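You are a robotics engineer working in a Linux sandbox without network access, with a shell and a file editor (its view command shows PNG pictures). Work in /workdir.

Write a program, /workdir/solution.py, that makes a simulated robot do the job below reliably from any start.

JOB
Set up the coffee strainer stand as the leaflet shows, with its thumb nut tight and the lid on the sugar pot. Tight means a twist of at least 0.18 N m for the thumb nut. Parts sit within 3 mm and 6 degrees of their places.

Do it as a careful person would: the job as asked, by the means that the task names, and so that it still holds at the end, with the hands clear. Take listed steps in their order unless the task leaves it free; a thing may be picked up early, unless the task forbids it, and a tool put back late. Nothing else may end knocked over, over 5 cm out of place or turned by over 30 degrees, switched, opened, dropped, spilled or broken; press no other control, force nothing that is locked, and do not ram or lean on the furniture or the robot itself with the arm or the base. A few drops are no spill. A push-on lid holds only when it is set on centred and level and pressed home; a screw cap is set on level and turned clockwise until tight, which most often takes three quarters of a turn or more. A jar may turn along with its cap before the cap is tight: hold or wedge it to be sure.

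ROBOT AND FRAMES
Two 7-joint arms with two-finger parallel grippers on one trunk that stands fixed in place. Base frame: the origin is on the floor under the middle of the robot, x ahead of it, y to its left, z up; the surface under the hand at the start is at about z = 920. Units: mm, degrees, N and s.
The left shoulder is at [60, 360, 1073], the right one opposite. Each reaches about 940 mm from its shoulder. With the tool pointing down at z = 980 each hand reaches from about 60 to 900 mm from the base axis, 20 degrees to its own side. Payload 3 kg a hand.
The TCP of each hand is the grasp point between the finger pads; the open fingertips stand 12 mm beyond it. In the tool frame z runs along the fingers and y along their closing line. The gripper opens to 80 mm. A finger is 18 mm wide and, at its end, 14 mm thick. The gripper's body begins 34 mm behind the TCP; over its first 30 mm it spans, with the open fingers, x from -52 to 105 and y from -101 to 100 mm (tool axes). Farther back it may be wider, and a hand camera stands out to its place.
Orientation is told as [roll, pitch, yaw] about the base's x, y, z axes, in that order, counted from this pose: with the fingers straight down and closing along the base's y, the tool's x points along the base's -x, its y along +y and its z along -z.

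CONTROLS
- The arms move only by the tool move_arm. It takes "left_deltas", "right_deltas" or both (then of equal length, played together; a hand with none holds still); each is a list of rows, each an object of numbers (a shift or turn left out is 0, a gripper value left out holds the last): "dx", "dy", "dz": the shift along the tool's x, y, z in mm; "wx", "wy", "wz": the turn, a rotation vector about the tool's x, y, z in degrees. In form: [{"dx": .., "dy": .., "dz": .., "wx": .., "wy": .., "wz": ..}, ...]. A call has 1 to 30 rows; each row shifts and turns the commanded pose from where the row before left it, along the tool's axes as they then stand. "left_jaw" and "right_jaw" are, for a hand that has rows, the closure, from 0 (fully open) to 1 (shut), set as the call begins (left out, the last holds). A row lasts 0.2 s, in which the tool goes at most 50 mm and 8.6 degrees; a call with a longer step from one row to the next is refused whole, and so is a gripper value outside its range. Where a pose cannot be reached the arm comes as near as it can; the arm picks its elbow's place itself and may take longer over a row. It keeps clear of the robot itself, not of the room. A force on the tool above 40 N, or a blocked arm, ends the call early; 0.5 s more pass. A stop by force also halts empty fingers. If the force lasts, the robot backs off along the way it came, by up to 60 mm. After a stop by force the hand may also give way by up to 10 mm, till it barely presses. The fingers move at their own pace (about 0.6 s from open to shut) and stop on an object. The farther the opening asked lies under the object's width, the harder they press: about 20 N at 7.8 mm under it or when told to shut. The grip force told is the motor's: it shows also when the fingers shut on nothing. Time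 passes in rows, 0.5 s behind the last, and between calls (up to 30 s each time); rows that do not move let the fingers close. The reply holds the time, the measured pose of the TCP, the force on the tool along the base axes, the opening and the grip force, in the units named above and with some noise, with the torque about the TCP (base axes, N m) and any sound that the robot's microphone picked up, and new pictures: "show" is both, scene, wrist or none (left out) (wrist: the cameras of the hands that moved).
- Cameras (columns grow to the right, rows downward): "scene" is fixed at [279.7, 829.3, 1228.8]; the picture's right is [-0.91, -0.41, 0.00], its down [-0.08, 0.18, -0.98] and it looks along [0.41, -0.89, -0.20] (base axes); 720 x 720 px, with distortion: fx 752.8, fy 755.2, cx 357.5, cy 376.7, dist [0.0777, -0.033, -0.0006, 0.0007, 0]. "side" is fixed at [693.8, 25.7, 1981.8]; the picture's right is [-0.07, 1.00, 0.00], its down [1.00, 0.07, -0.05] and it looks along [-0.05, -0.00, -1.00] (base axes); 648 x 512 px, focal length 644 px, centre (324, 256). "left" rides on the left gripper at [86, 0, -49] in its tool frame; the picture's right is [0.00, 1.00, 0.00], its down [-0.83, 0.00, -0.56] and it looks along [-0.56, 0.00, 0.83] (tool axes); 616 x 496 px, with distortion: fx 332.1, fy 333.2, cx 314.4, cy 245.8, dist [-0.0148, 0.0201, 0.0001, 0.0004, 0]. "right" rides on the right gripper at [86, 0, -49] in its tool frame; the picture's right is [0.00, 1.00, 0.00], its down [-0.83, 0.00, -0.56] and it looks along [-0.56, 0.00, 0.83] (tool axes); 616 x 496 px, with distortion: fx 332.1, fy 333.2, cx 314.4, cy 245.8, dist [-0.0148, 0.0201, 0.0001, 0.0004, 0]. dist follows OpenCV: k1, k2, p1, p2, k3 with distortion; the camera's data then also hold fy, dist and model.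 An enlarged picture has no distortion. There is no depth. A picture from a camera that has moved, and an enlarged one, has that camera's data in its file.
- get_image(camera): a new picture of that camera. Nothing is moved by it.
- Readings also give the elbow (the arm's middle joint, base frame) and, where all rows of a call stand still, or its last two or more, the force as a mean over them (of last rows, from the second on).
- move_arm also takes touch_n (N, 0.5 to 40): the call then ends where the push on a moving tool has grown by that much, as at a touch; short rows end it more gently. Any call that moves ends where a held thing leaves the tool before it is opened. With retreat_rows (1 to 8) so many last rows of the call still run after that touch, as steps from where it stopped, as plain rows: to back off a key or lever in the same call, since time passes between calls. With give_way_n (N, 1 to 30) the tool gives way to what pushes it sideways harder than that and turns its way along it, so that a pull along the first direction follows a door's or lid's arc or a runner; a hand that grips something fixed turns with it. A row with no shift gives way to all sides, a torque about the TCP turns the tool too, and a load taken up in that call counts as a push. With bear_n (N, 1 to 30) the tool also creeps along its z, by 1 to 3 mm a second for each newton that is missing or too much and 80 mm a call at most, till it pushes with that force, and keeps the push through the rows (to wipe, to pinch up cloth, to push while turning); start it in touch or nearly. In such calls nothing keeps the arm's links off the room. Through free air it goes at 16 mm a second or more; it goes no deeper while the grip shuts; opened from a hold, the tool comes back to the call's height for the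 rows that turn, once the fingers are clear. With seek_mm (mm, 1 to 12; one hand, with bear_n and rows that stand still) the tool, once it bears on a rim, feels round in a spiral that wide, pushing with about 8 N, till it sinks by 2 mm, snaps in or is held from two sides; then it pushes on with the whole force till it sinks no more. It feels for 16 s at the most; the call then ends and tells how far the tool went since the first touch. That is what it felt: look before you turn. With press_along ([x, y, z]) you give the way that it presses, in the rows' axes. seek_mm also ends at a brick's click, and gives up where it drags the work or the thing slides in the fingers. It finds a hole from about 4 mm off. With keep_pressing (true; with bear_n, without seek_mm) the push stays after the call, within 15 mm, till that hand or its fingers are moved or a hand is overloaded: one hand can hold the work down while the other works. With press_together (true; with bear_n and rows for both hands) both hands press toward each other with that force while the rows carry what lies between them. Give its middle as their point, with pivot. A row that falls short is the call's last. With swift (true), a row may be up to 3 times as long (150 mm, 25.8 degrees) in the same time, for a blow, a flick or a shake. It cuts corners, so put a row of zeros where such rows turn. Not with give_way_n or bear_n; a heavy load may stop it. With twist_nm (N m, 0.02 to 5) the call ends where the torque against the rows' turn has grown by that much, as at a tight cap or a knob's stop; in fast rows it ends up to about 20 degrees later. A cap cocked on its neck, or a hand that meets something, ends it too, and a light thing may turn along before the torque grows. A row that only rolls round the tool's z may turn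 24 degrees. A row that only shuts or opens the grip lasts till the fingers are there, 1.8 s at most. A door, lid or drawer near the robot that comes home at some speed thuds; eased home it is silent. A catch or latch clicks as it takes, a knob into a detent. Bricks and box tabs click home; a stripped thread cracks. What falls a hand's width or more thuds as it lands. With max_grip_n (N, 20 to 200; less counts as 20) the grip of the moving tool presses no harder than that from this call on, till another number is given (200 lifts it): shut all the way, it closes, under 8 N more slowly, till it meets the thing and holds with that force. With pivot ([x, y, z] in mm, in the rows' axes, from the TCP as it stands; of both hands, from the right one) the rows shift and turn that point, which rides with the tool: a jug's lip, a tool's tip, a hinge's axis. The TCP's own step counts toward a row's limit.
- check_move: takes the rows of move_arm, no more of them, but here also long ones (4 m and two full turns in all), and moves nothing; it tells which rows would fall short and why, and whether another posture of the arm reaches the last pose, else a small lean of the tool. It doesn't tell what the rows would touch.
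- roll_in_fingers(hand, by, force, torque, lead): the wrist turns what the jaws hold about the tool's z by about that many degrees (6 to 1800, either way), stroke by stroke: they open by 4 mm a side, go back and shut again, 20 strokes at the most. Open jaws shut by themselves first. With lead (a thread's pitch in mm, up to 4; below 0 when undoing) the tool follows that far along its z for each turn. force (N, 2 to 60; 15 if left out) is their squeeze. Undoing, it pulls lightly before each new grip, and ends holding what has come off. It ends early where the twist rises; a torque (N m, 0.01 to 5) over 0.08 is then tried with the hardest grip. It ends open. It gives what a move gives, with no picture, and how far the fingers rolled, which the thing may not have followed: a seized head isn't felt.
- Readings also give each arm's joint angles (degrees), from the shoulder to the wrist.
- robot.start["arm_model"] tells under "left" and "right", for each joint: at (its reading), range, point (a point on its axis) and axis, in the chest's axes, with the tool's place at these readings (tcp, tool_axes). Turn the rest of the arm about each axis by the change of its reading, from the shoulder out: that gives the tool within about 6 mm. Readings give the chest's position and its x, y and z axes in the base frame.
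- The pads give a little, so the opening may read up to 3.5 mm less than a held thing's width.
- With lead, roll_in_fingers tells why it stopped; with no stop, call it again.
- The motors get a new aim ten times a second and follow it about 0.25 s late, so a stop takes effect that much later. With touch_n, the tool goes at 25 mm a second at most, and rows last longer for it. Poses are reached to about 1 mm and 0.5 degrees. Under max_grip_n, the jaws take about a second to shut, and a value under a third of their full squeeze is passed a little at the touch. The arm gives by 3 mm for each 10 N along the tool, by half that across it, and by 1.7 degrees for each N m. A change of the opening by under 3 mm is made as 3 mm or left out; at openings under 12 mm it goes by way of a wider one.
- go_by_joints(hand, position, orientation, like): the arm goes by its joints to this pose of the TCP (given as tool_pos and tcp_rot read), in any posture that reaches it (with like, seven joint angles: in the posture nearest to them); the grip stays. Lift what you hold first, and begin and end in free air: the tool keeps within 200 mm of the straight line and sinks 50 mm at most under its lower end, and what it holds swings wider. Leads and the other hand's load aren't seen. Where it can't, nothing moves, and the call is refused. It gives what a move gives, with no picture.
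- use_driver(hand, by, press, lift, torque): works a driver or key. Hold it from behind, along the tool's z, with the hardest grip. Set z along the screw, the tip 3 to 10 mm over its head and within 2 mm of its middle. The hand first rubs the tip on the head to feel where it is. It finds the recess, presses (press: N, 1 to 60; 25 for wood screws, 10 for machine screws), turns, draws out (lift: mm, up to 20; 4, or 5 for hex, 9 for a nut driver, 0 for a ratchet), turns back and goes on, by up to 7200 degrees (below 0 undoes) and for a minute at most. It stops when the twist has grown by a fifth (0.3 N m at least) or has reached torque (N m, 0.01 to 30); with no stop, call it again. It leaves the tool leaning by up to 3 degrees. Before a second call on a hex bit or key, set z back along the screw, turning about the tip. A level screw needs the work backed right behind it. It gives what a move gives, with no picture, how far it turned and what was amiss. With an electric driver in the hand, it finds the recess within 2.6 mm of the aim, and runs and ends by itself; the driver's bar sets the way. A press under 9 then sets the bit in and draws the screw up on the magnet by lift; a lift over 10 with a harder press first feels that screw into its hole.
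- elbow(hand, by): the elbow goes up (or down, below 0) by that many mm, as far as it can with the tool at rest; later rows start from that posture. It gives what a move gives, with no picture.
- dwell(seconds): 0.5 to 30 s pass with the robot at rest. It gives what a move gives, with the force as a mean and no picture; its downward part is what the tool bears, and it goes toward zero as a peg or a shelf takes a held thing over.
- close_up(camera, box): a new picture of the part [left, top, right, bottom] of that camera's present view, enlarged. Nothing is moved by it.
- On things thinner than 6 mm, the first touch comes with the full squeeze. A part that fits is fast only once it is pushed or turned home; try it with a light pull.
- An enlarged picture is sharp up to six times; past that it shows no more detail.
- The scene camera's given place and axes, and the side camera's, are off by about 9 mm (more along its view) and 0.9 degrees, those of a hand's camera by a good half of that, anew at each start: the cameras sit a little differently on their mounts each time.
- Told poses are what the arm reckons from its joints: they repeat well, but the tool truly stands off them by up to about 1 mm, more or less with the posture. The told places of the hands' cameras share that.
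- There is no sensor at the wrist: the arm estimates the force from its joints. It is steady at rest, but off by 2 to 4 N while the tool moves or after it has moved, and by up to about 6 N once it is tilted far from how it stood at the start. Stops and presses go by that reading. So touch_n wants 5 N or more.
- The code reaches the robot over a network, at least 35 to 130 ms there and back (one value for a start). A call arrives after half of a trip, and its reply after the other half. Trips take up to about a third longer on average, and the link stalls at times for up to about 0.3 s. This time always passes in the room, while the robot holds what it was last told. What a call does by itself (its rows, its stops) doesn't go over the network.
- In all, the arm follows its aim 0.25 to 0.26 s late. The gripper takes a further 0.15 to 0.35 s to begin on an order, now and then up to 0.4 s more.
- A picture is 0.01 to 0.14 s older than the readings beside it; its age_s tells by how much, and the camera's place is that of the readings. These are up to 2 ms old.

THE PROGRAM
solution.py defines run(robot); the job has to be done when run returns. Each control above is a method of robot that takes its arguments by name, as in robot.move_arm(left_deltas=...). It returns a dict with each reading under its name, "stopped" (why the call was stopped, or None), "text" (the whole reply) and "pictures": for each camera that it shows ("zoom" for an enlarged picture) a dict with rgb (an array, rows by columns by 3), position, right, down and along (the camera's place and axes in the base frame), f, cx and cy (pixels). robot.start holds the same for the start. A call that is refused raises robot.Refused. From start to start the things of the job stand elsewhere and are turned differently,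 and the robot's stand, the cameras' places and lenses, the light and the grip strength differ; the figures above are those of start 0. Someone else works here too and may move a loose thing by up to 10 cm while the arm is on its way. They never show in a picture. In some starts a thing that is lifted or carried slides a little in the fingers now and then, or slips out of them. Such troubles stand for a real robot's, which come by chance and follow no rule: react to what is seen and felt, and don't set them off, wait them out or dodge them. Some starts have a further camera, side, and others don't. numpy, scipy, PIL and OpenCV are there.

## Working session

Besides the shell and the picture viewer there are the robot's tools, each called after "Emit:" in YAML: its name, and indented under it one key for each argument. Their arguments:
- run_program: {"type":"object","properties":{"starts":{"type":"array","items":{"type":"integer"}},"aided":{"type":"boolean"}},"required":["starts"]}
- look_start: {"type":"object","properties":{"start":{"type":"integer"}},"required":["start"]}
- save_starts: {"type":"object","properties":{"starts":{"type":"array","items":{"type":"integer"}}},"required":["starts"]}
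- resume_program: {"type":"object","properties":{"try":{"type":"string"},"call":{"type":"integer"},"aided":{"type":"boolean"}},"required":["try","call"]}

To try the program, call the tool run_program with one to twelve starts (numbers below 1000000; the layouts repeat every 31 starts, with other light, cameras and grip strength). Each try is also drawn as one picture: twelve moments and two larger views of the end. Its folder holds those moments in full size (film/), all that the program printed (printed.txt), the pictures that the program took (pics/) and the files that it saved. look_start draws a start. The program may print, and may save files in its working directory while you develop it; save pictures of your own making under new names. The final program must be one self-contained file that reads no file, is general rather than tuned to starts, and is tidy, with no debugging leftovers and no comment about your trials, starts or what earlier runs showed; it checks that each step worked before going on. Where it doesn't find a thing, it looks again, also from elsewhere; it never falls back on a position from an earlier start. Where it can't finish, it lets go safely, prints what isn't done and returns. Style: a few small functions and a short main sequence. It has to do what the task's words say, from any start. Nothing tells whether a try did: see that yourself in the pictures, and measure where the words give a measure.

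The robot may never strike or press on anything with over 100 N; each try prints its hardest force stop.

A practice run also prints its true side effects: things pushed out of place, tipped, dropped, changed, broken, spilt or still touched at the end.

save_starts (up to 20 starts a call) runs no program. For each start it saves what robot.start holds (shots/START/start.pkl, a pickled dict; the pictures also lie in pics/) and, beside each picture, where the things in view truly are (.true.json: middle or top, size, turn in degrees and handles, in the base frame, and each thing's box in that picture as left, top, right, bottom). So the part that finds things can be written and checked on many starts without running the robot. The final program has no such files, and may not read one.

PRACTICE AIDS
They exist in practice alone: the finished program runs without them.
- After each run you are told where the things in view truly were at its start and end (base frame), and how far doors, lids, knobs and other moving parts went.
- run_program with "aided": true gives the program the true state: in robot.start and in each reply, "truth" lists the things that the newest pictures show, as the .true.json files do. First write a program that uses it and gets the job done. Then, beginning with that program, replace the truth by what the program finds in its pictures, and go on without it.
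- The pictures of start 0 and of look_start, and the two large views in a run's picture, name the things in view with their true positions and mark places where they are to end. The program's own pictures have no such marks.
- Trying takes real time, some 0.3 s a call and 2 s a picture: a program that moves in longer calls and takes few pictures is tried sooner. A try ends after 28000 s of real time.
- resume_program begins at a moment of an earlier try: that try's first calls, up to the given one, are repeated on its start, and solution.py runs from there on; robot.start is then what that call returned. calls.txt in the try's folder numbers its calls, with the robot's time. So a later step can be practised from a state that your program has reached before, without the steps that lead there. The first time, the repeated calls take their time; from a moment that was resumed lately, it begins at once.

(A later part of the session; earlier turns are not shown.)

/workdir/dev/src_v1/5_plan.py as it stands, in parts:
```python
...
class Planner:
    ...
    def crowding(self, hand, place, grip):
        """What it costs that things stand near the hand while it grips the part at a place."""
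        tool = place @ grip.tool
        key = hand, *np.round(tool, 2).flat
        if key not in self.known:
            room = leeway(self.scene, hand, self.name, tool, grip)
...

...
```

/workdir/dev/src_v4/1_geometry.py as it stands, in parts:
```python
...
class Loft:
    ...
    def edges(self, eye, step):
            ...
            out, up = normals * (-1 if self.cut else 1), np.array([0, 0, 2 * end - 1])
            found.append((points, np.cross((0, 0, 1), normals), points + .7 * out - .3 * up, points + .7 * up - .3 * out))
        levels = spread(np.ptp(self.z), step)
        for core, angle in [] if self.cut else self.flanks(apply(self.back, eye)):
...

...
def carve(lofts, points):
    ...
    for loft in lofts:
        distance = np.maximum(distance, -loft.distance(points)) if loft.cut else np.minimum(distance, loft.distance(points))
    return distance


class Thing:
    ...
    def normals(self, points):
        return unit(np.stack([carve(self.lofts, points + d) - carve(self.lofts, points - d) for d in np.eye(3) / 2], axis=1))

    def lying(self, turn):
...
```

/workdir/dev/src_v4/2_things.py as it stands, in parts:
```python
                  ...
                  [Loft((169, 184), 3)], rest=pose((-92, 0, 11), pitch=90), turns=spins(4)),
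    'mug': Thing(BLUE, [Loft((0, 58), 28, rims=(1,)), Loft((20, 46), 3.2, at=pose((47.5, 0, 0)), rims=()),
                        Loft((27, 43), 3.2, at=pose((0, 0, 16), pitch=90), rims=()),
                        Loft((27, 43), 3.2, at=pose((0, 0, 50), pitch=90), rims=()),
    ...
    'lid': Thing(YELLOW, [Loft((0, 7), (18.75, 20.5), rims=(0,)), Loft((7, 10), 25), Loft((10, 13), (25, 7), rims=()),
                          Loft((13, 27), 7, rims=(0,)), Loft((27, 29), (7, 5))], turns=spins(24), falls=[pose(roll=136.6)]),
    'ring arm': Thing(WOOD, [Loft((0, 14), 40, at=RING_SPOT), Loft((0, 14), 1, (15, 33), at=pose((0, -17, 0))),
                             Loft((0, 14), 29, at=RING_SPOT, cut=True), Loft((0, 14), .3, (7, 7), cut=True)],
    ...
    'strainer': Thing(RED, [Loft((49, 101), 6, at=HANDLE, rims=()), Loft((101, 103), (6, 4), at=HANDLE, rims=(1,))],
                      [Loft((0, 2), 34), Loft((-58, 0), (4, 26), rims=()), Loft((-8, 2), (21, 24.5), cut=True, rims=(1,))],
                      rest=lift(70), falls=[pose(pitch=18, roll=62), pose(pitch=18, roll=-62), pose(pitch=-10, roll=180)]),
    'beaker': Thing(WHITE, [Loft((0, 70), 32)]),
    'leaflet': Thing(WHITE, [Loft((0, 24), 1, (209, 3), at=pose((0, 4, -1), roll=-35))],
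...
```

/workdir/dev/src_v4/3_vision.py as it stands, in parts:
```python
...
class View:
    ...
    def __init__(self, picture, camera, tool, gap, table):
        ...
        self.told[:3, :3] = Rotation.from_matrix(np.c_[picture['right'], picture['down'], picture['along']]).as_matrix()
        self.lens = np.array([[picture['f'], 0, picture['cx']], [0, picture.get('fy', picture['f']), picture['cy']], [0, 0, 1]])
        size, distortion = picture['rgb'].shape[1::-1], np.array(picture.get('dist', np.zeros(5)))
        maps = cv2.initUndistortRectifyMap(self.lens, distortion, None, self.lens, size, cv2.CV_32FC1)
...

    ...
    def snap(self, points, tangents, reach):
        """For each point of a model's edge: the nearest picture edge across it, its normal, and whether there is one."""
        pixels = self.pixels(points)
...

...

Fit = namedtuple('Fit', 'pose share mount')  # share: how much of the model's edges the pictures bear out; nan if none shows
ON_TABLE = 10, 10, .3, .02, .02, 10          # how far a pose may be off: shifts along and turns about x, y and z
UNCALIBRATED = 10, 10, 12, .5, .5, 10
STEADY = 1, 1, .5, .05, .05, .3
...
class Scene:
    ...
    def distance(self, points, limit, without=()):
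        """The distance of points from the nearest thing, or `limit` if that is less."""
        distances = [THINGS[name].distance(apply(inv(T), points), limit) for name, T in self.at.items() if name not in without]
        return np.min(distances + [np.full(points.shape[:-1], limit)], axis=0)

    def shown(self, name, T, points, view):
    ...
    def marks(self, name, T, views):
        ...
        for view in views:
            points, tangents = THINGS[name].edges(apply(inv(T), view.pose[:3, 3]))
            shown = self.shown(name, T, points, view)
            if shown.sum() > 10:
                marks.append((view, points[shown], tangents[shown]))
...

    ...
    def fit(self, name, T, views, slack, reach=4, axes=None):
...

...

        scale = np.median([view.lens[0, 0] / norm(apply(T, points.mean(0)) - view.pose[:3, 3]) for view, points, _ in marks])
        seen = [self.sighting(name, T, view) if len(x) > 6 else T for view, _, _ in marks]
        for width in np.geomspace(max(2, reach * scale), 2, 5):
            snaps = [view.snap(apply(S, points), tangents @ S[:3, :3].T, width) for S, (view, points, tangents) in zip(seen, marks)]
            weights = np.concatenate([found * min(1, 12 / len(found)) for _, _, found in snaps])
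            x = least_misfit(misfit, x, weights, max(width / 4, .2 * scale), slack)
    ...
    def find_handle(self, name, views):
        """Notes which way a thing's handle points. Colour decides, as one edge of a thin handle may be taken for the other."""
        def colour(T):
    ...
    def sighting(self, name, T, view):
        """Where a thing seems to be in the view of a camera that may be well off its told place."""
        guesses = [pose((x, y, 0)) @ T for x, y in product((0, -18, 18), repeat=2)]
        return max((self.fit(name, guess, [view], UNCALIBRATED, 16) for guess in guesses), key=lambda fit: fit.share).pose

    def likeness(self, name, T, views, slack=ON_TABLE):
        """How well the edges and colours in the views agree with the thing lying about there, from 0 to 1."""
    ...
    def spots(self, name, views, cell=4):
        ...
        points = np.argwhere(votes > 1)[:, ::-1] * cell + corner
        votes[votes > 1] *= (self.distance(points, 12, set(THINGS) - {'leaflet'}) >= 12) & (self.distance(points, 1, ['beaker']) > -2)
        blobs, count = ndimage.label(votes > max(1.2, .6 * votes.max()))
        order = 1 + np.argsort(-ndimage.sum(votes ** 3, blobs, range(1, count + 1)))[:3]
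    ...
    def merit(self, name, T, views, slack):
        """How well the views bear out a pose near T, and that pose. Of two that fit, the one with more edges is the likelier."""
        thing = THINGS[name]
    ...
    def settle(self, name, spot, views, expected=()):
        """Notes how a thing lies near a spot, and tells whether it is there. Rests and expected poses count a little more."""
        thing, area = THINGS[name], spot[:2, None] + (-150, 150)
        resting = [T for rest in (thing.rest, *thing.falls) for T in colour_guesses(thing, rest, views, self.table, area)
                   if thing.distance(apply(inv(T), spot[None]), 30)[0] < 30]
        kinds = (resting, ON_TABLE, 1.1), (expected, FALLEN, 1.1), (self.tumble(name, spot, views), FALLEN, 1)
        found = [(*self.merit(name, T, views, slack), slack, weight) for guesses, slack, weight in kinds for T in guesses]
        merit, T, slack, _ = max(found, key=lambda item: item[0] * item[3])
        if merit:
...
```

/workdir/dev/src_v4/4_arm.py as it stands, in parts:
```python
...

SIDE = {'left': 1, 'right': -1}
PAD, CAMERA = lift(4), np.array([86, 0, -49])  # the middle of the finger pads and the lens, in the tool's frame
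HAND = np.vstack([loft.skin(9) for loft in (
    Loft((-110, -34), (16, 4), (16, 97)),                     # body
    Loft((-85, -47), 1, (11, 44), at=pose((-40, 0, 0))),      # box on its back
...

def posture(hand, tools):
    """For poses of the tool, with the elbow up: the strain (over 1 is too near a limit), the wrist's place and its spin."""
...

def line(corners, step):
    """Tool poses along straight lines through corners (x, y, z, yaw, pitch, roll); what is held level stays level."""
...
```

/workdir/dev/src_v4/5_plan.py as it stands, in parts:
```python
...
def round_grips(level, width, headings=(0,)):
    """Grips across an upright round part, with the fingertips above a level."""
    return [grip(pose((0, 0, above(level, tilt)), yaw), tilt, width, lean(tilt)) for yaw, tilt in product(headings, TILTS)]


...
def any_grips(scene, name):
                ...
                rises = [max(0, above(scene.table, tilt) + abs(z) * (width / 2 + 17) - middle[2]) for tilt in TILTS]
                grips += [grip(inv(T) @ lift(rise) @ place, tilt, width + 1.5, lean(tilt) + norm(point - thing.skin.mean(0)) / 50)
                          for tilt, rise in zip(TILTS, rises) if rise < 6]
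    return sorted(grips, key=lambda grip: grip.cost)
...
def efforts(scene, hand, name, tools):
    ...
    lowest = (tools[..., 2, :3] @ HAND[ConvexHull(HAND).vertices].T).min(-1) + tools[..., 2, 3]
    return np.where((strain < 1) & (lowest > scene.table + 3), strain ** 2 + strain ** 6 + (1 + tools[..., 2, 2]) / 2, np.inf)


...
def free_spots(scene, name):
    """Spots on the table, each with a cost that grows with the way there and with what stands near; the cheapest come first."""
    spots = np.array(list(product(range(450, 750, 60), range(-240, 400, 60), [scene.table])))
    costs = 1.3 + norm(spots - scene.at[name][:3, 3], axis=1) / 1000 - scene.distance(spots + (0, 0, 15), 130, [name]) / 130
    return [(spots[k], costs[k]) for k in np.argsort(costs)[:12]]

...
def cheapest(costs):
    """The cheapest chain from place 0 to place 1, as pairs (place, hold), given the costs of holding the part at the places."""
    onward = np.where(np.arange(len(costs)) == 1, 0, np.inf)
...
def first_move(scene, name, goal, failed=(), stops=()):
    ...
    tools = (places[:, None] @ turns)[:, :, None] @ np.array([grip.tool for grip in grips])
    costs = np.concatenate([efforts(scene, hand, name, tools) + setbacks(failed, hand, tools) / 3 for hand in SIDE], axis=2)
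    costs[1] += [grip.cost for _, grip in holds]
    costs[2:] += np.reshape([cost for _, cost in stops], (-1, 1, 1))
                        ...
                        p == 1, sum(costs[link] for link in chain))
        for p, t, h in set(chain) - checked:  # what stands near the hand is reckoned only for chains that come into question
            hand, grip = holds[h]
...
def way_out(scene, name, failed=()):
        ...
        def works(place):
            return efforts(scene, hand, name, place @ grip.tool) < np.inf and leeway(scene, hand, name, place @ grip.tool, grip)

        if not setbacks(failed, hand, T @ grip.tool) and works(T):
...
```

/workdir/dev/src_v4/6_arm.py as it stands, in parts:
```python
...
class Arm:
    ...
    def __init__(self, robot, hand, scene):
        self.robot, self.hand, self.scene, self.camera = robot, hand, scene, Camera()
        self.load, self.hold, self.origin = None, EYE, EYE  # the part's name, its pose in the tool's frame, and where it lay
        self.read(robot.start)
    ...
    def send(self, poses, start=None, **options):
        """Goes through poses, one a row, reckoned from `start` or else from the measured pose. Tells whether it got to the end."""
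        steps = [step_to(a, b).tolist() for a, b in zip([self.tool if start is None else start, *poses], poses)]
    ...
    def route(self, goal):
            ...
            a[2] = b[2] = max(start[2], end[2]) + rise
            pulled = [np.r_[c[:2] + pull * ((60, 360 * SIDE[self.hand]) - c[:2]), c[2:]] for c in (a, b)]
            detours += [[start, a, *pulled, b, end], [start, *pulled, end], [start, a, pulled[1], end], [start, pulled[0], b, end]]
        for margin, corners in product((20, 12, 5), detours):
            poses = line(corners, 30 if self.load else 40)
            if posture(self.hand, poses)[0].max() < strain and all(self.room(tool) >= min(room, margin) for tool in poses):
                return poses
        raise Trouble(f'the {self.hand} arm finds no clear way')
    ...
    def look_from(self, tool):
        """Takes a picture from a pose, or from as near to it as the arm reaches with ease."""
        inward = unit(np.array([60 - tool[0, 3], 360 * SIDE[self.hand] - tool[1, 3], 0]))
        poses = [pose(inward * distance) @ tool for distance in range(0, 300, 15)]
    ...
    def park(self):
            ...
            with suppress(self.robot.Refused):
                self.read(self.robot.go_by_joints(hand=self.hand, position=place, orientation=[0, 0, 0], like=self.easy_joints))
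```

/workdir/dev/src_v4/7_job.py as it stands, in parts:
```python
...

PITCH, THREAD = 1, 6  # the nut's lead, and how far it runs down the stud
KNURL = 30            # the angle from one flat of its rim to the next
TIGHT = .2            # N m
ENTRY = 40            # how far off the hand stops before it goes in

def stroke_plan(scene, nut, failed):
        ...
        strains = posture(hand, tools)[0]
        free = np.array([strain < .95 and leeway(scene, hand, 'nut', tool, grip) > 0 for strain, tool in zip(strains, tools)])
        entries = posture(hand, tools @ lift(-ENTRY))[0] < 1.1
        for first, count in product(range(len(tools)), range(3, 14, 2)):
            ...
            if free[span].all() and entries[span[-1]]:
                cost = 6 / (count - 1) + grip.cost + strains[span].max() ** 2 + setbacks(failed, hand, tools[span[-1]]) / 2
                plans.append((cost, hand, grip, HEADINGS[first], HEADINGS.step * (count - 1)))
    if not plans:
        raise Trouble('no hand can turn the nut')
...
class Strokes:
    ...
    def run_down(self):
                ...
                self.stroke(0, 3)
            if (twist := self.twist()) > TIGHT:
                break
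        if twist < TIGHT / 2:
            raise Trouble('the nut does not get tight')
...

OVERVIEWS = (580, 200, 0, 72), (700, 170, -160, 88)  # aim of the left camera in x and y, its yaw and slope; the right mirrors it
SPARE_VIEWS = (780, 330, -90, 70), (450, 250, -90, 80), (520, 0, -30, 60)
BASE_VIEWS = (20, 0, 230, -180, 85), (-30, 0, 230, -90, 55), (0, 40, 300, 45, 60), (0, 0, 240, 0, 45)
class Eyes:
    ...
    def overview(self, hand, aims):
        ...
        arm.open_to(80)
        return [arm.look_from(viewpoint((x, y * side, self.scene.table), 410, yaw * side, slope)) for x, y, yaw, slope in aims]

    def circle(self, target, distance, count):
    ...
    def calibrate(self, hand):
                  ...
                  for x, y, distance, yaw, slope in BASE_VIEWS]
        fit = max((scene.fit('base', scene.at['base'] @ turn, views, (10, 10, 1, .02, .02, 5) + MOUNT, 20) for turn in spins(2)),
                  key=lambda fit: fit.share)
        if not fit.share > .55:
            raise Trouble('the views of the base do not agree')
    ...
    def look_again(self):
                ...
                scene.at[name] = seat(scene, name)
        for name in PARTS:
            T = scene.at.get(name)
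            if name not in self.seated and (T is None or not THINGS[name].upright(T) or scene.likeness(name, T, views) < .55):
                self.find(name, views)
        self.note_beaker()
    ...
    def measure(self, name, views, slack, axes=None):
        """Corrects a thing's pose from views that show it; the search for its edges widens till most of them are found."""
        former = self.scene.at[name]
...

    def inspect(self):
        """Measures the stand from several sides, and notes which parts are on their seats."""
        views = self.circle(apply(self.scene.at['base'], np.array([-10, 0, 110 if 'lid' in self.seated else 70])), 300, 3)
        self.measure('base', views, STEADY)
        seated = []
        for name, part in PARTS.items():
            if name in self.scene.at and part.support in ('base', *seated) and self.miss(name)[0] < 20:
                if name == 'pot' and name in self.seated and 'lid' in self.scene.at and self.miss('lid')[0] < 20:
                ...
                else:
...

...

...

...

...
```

```bash
cd /workdir; cat > /tmp/tidy.py <<'E'
import glob
def sub(n,old,new):
    p=glob.glob('/workdir/dev/src/%d_*.py'%n)[0]; s=open(p).read(); assert s.count(old)==1,(p,old,s.count(old)); open(p,'w').write(s.replace(old,new))
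sub(1,'''            found.append((points, np.cross((0, 0, 1), normals), points + .7 * out - .3 * up, points + .7 * up - .3 * out))
''','''            beside = points + .7 * out - .3 * up, points + .7 * up - .3 * out
            found.append((points, np.cross((0, 0, 1), normals), *beside))
''')
sub(1,'''        distance = np.maximum(distance, -loft.distance(points)) if loft.cut else np.minimum(distance, loft.distance(points))
''','''        own = loft.distance(points)
        distance = np.maximum(distance, -own) if loft.cut else np.minimum(distance, own)
''')
sub(1,'''        return unit(np.stack([carve(self.lofts, points + d) - carve(self.lofts, points - d) for d in np.eye(3) / 2], axis=1))
''','''        slopes = [carve(self.lofts, points + d) - carve(self.lofts, points - d) for d in np.eye(3) / 2]
        return unit(np.stack(slopes, axis=1))
''')
sub(2,"Loft((27, 29), (7, 5))], turns=","Loft((27, 29), (7, 5))],\n                 turns=")
sub(2,"rims=()), Loft((-8, 2)","rims=()),\n                       Loft((-8, 2)")
sub(2,"pose(pitch=18, roll=-62), pose(","pose(pitch=18, roll=-62),\n                                            pose(")
sub(3,'''        self.lens = np.array([[picture['f'], 0, picture['cx']], [0, picture.get('fy', picture['f']), picture['cy']], [0, 0, 1]])
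''','''        fx, fy = picture['f'], picture.get('fy', picture['f'])
        self.lens = np.array([[fx, 0, picture['cx']], [0, fy, picture['cy']], [0, 0, 1]])
''')
sub(3,"For each point of a model's edge: the nearest picture edge across it, its normal, and whether there is one.","For points of a model's edges: the nearest picture edge across each, its normal, and whether it exists.")
sub(3,'''Fit = namedtuple('Fit', 'pose share mount')  # share: how much of the model's edges the pictures bear out; nan if none shows
ON_TABLE = 10, 10, .3, .02, .02, 10          # how far a pose may be off: shifts along and turns about x, y and z
''','''# `share` is how much of the model's edges the pictures bear out; it is nan if none of them shows.
Fit = namedtuple('Fit', 'pose share mount')

# Slacks: how far a pose may be off, in shifts along and turns about x, y and z.
ON_TABLE = 10, 10, .3, .02, .02, 10
''')
sub(3,'''        distances = [THINGS[name].distance(apply(inv(T), points), limit) for name, T in self.at.items() if name not in without]
''','''        distances = [THINGS[name].distance(apply(inv(T), points), limit)
                     for name, T in self.at.items() if name not in without]
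''')
sub(3,'''view.pose[:3, 3]) for view, points, _ in marks])
''','''view.pose[:3, 3])
                           for view, points, _ in marks])
''')
sub(3,"width) for S, (view, points, tangents)","width)\n                     for S, (view, points, tangents)")
sub(3,"Notes which way a thing's handle points. Colour decides, as one edge of a thin handle may be taken for the other.","Notes which way a thing's handle points. Colour decides, as its one edge may be taken for the other.")
sub(3,'''        guesses = [pose((x, y, 0)) @ T for x, y in product((0, -18, 18), repeat=2)]
        return max((self.fit(name, guess, [view], UNCALIBRATED, 16) for guess in guesses), key=lambda fit: fit.share).pose
''','''        guesses = [pose((x, y, 0)) @ T for x, y in product((0, -18, 18), repeat=2)]
        fits = [self.fit(name, guess, [view], UNCALIBRATED, 16) for guess in guesses]
        return max(fits, key=lambda fit: fit.share).pose
''')
sub(3,'''        votes[votes > 1] *= (self.distance(points, 12, set(THINGS) - {'leaflet'}) >= 12) & (self.distance(points, 1, ['beaker']) > -2)
''','''        off_leaflet = self.distance(points, 12, set(THINGS) - {'leaflet'}) >= 12
        votes[votes > 1] *= off_leaflet & (self.distance(points, 1, ['beaker']) > -2)
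''')
sub(3,"How well the views bear out a pose near T, and that pose. Of two that fit, the one with more edges is the likelier.","How well the views bear out a pose near T, and that pose. A pose that shows more edges counts more.")
sub(3,"Notes how a thing lies near a spot, and tells whether it is there. Rests and expected poses count a little more.","Notes how a thing lies near a spot, and tells whether it is there. Rests and expected poses count more.")
sub(3,"(thing.rest, *thing.falls) for T in colour_guesses(thing, rest, views, self.table, area)\n","(thing.rest, *thing.falls)\n                   for T in colour_guesses(thing, rest, views, self.table, area)\n")
sub(3,"slack, weight) for guesses, slack","slack, weight)\n                 for guesses, slack")
sub(4,"SIDE = {'left': 1, 'right': -1}\n","""SIDE = {'left': 1, 'right': -1}
SHOULDER = {hand: np.array([60, 360 * side, 1073]) for hand, side in SIDE.items()}
UPPER_ARM, FOREARM, WRIST_LINK, HAND_LENGTH = 326.6, 392.8, 88, 207
""")
s=open('/workdir/dev/src/4_arm.py').read()
sub(4,s[s.index('def posture'):s.index('def line(')],'''def between(a, b):
    """The angles between unit vectors."""
    return np.degrees(np.arccos((a * b).sum(-1).clip(-1, 1)))


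def posture(hand, tools):
    """For poses of the tool, with the elbow up: the strain (over 1 is near a limit), the wrist's place and its spin."""
    shoulder, (x, y, z, tcp) = SHOULDER[hand], np.moveaxis(np.array(tools)[..., :3, :], -1, 0)
    forearm = unit(tcp - HAND_LENGTH * z - shoulder)
    for _ in range(6):
        link = unit(np.cross(z, np.cross(forearm, z)))
        wrist = tcp - HAND_LENGTH * z - WRIST_LINK * link
        reach, out = norm(wrist - shoulder, axis=-1), unit(wrist - shoulder)
        side = unit(np.cross((0, 0, 1), out))
        cosine = (reach ** 2 + FOREARM ** 2 - UPPER_ARM ** 2) / (2 * reach * FOREARM)
        dip = np.arccos(cosine.clip(-1, 1))[..., None] + np.radians(12.1)
        forearm = out * np.cos(dip) - np.cross(out, side) * np.sin(dip)
    bend, swivel = between(forearm, z), between(np.cross(link, z), side)
    spin = wrap(np.degrees(np.arctan2(-(link * y).sum(-1), -(link * x).sum(-1))) + 45 * SIDE[hand])
    strains = (reach - 620) / 88, (420 - reach) / 90, (45 - bend) / 38, (swivel - 60) / 45, (abs(spin) - 100) / 45
    return np.max(strains, axis=0).clip(0), wrist, spin


def angles(hand, tool):
    """Yaw, pitch and roll of the tool, with the yaw in the turn that the wrist's range allows."""
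    roll, pitch, yaw = Rotation.from_matrix((tool @ DOWN)[:3, :3]).as_euler('xyz', degrees=True)
    x, y, _ = tool[:3, 3] - SHOULDER[hand]
    near = posture(hand, tool)[2] - 45 * SIDE[hand] + np.degrees(np.arctan2(y, x))
    return np.array([near + wrap(yaw - near), pitch, roll])


''')
sub(5,"tilt, width, lean(tilt)) for yaw, tilt in product(headings, TILTS)]","tilt, width, lean(tilt))\n            for yaw, tilt in product(headings, TILTS)]")
sub(5,'''                grips += [grip(inv(T) @ lift(rise) @ place, tilt, width + 1.5, lean(tilt) + norm(point - thing.skin.mean(0)) / 50)
''','''                lever = norm(point - thing.skin.mean(0))
                grips += [grip(inv(T) @ lift(rise) @ place, tilt, width + 1.5, lean(tilt) + lever / 50)
''')
sub(5,'''    return np.where((strain < 1) & (lowest > scene.table + 3), strain ** 2 + strain ** 6 + (1 + tools[..., 2, 2]) / 2, np.inf)
''','''    costs = strain ** 2 + strain ** 6 + (1 + tools[..., 2, 2]) / 2
    return np.where((strain < 1) & (lowest > scene.table + 3), costs, np.inf)
''')
sub(5,"Spots on the table, each with a cost that grows with the way there and with what stands near; the cheapest come first.","The best spots on the table, each with a cost that grows with the way there and with what stands near.")
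sub(5,'''    costs = 1.3 + norm(spots - scene.at[name][:3, 3], axis=1) / 1000 - scene.distance(spots + (0, 0, 15), 130, [name]) / 130
''','''    ways, room = norm(spots - scene.at[name][:3, 3], axis=1), scene.distance(spots + (0, 0, 15), 130, [name])
    costs = 1.3 + ways / 1000 - room / 130
''')
sub(5,"The cheapest chain from place 0 to place 1, as pairs (place, hold), given the costs of holding the part at the places.","The cheapest chain of pairs (place, hold) from place 0 to place 1, given the cost of each pair.")
sub(5,"/ 3 for hand in SIDE], axis=2)","/ 3\n                            for hand in SIDE], axis=2)")
sub(5,"  # what stands near the hand is reckoned only for chains that come into question","  # clearances are reckoned only for the chains that come into question")
sub(5,'''            return efforts(scene, hand, name, place @ grip.tool) < np.inf and leeway(scene, hand, name, place @ grip.tool, grip)
''','''            tool = place @ grip.tool
            return efforts(scene, hand, name, tool) < np.inf and leeway(scene, hand, name, tool, grip)
''')
sub(6,"  # the part's name, its pose in the tool's frame, and where it lay","  # the part's name, its pose in the tool, and where it lay")
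sub(6,"Goes through poses, one a row, reckoned from `start` or else from the measured pose. Tells whether it got to the end.","Goes through poses, reckoned from `start` or else from the measured pose. Tells whether it got to the end.")
sub(6,"[start, *pulled, end], [start, a,","[start, *pulled, end],\n                        [start, a,")
sub(6,"((60, 360 * SIDE[self.hand]) - c[:2])","(SHOULDER[self.hand][:2] - c[:2])")
sub(6,"unit(np.array([60 - tool[0, 3], 360 * SIDE[self.hand] - tool[1, 3], 0]))","unit((SHOULDER[self.hand] - tool[:3, 3]) * (1, 1, 0))")
sub(6,'''            if posture(self.hand, poses)[0].max() < strain and all(self.room(tool) >= min(room, margin) for tool in poses):
''','''            in_reach = posture(self.hand, poses)[0].max() < strain
            if in_reach and all(self.room(tool) >= min(room, margin) for tool in poses):
''')
sub(6,"orientation=[0, 0, 0], like=","orientation=[0, 0, 0],\n                                                  like=")
sub(7,"grip) > 0 for strain, tool in","grip) > 0\n                         for strain, tool in")
sub(7,'''                cost = 6 / (count - 1) + grip.cost + strains[span].max() ** 2 + setbacks(failed, hand, tools[span[-1]]) / 2
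''','''                cost = 6 / (count - 1) + grip.cost + strains[span].max() ** 2
                cost += setbacks(failed, hand, tools[span[-1]]) / 2
''')
sub(7,"OVERVIEWS = (580, 200, 0, 72), (700, 170, -160, 88)  # aim of the left camera in x and y, its yaw and slope; the right mirrors it\n",
 "# Views of the left camera, which the right one mirrors: its aim in x and y, for the base its distance, its yaw and slope.\nOVERVIEWS = (580, 200, 0, 72), (700, 170, -160, 88)\n".replace("its aim in x and y, for the base its distance, its yaw and slope","aim in x and y, distance (base only), yaw and slope"))
sub(7,"yaw * side, slope)) for x, y, yaw, slope in aims]","yaw * side, slope))\n                for x, y, yaw, slope in aims]")
sub(7,'''        fit = max((scene.fit('base', scene.at['base'] @ turn, views, (10, 10, 1, .02, .02, 5) + MOUNT, 20) for turn in spins(2)),
                  key=lambda fit: fit.share)
''','''        fits = [scene.fit('base', T, views, (10, 10, 1, .02, .02, 5) + MOUNT, 20) for T in scene.at['base'] @ spins(2)]
        fit = max(fits, key=lambda fit: fit.share)
''')
sub(7,'''        for name in PARTS:
            T = scene.at.get(name)
            if name not in self.seated and (T is None or not THINGS[name].upright(T) or scene.likeness(name, T, views) < .55):
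''','''        for name in [name for name in PARTS if name not in self.seated]:
            T = scene.at.get(name)
            if T is None or not THINGS[name].upright(T) or scene.likeness(name, T, views) < .55:
''')
sub(7,"Corrects a thing's pose from views that show it; the search for its edges widens till most of them are found.","Corrects a thing's pose from views that show it; the search for its edges widens till most are found.")
s=open('/workdir/dev/src/7_job.py').read()
sub(7,s[s.index('    def inspect(self)'):s.index('    def check_surroundings')],'''    def inspect(self):
        """Measures the stand from several sides, and notes which parts are on their seats."""
        middle = np.array([-10, 0, 110 if 'lid' in self.seated else 70])
        views, seated = self.circle(apply(self.scene.at['base'], middle), 300, 3), []
        self.measure('base', views, STEADY)
        for name, part in PARTS.items():
            if part.support in ('base', *seated) and self.near_seat(name) and self.on_seat(name, views):
                seated.append(name)
                if name != 'nut':
                    self.scene.at[name][2, 3] = seat(self.scene, name)[2, 3]
        self.seated = seated

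    def near_seat(self, name):
        return name in self.scene.at and self.miss(name)[0] < 20

    def on_seat(self, name, views):
        """Measures a part that is near its seat, and tells whether it is on it."""
        if name == 'pot' and name in self.seated and self.near_seat('lid'):
            self.scene.at[name] = seat(self.scene, name)  # the lid hides its rim, and vouches for its place
        else:
            self.measure(name, views, LOOSE)
        if name in ('mug', 'strainer'):
            self.scene.find_handle(name, views)
        return np.less(self.miss(name), PARTS[name].play).all()

''')
sub(7,"STEPS = 'survey', 'recover', 'make_room', 'post', 'mug', 'pot', 'lid', 'ring arm', 'nut', 'tighten', 'strainer', 'straighten'",
 "STEPS = ('survey', 'recover', 'make_room',\n         'post', 'mug', 'pot', 'lid', 'ring arm', 'nut', 'tighten', 'strainer', 'straighten')")
sub(7,"TIGHT = .2            # N m\n","TIGHT, SPARE = .18, .04  # the twist that the nut must withstand, and how much more is tried for, in N m\n")
sub(7,"(twist := self.twist()) > TIGHT:","(twist := self.twist()) > TIGHT + SPARE:")
sub(7,"if twist < TIGHT / 2:","if twist < TIGHT:")
sub(7,"PITCH, THREAD = 1, 6  #","PITCH, THREAD = 1, 6     #"); sub(7,"KNURL = 30            #","KNURL = 30               #"); sub(7,"ENTRY = 40            #","ENTRY = 40               #")
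E
python3 /tmp/tidy.py && awk 'length>120 {print substr(FILENAME,9,1)":"FNR": "$0}' dev/src/*.py; sed -n '/^    def straighten/,$p' dev/src/7_job.py | tail -14; dev/build.sh dev/debug.py; python3 - <<'E'
import glob,numpy as np
A,B={},{}
for d,ns in (('src',A),('src_v4',B)): exec(''.join(open(f).read() for f in sorted(glob.glob('/workdir/dev/%s/[1-9]_*.py'%d))),ns)
r=np.random.default_rng(0); T=A['nudge'](np.c_[r.uniform(300,800,200),r.uniform(-300,300,200),r.uniform(950,1200,200),r.normal(size=(200,3))*30])@A['DOWN']
for h in ('left','right'): print([abs(a-b).max() for a,b in zip(A['posture'](h,T),B['posture'](h,T))],max(abs(A['angles'](h,t)-B['angles'](h,t)).max() for t in T))
print(all(np.allclose(A['THINGS'][n].edges(np.array([100,50,200.]))[0],B['THINGS'][n].edges(np.array([100,50,200.]))[0]) for n in A['THINGS']))
E
```

```text
def run(robot):
    job, tries = Job(robot), Counter()
    while job.to_do() and tries[step := job.to_do()[0]] < TRIES:
        tries[step] += 1
        try:
            job.do(step)
        except Exception as trouble:
            print(f'Trouble: {trouble}.')
            job.done.discard('recover')
    with suppress(Trouble, robot.Refused):
        job.withdraw()
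    left = [step for step in job.to_do() if step != 'recover']
    print('Not done: ' + ', '.join(left) if left else 'The stand is set up.')
[np.float64(0.0), np.float64(0.0), np.float64(0.0)] 0.0
[np.float64(0.0), np.float64(0.0), np.float64(0.0)] 0.0
True
```

```bash
cd /workdir; sed -i 's/^TRIES = 12/TRIES = 15/' dev/src/7_job.py; dev/build.sh dev/debug.py
```

```text
(no output)
```

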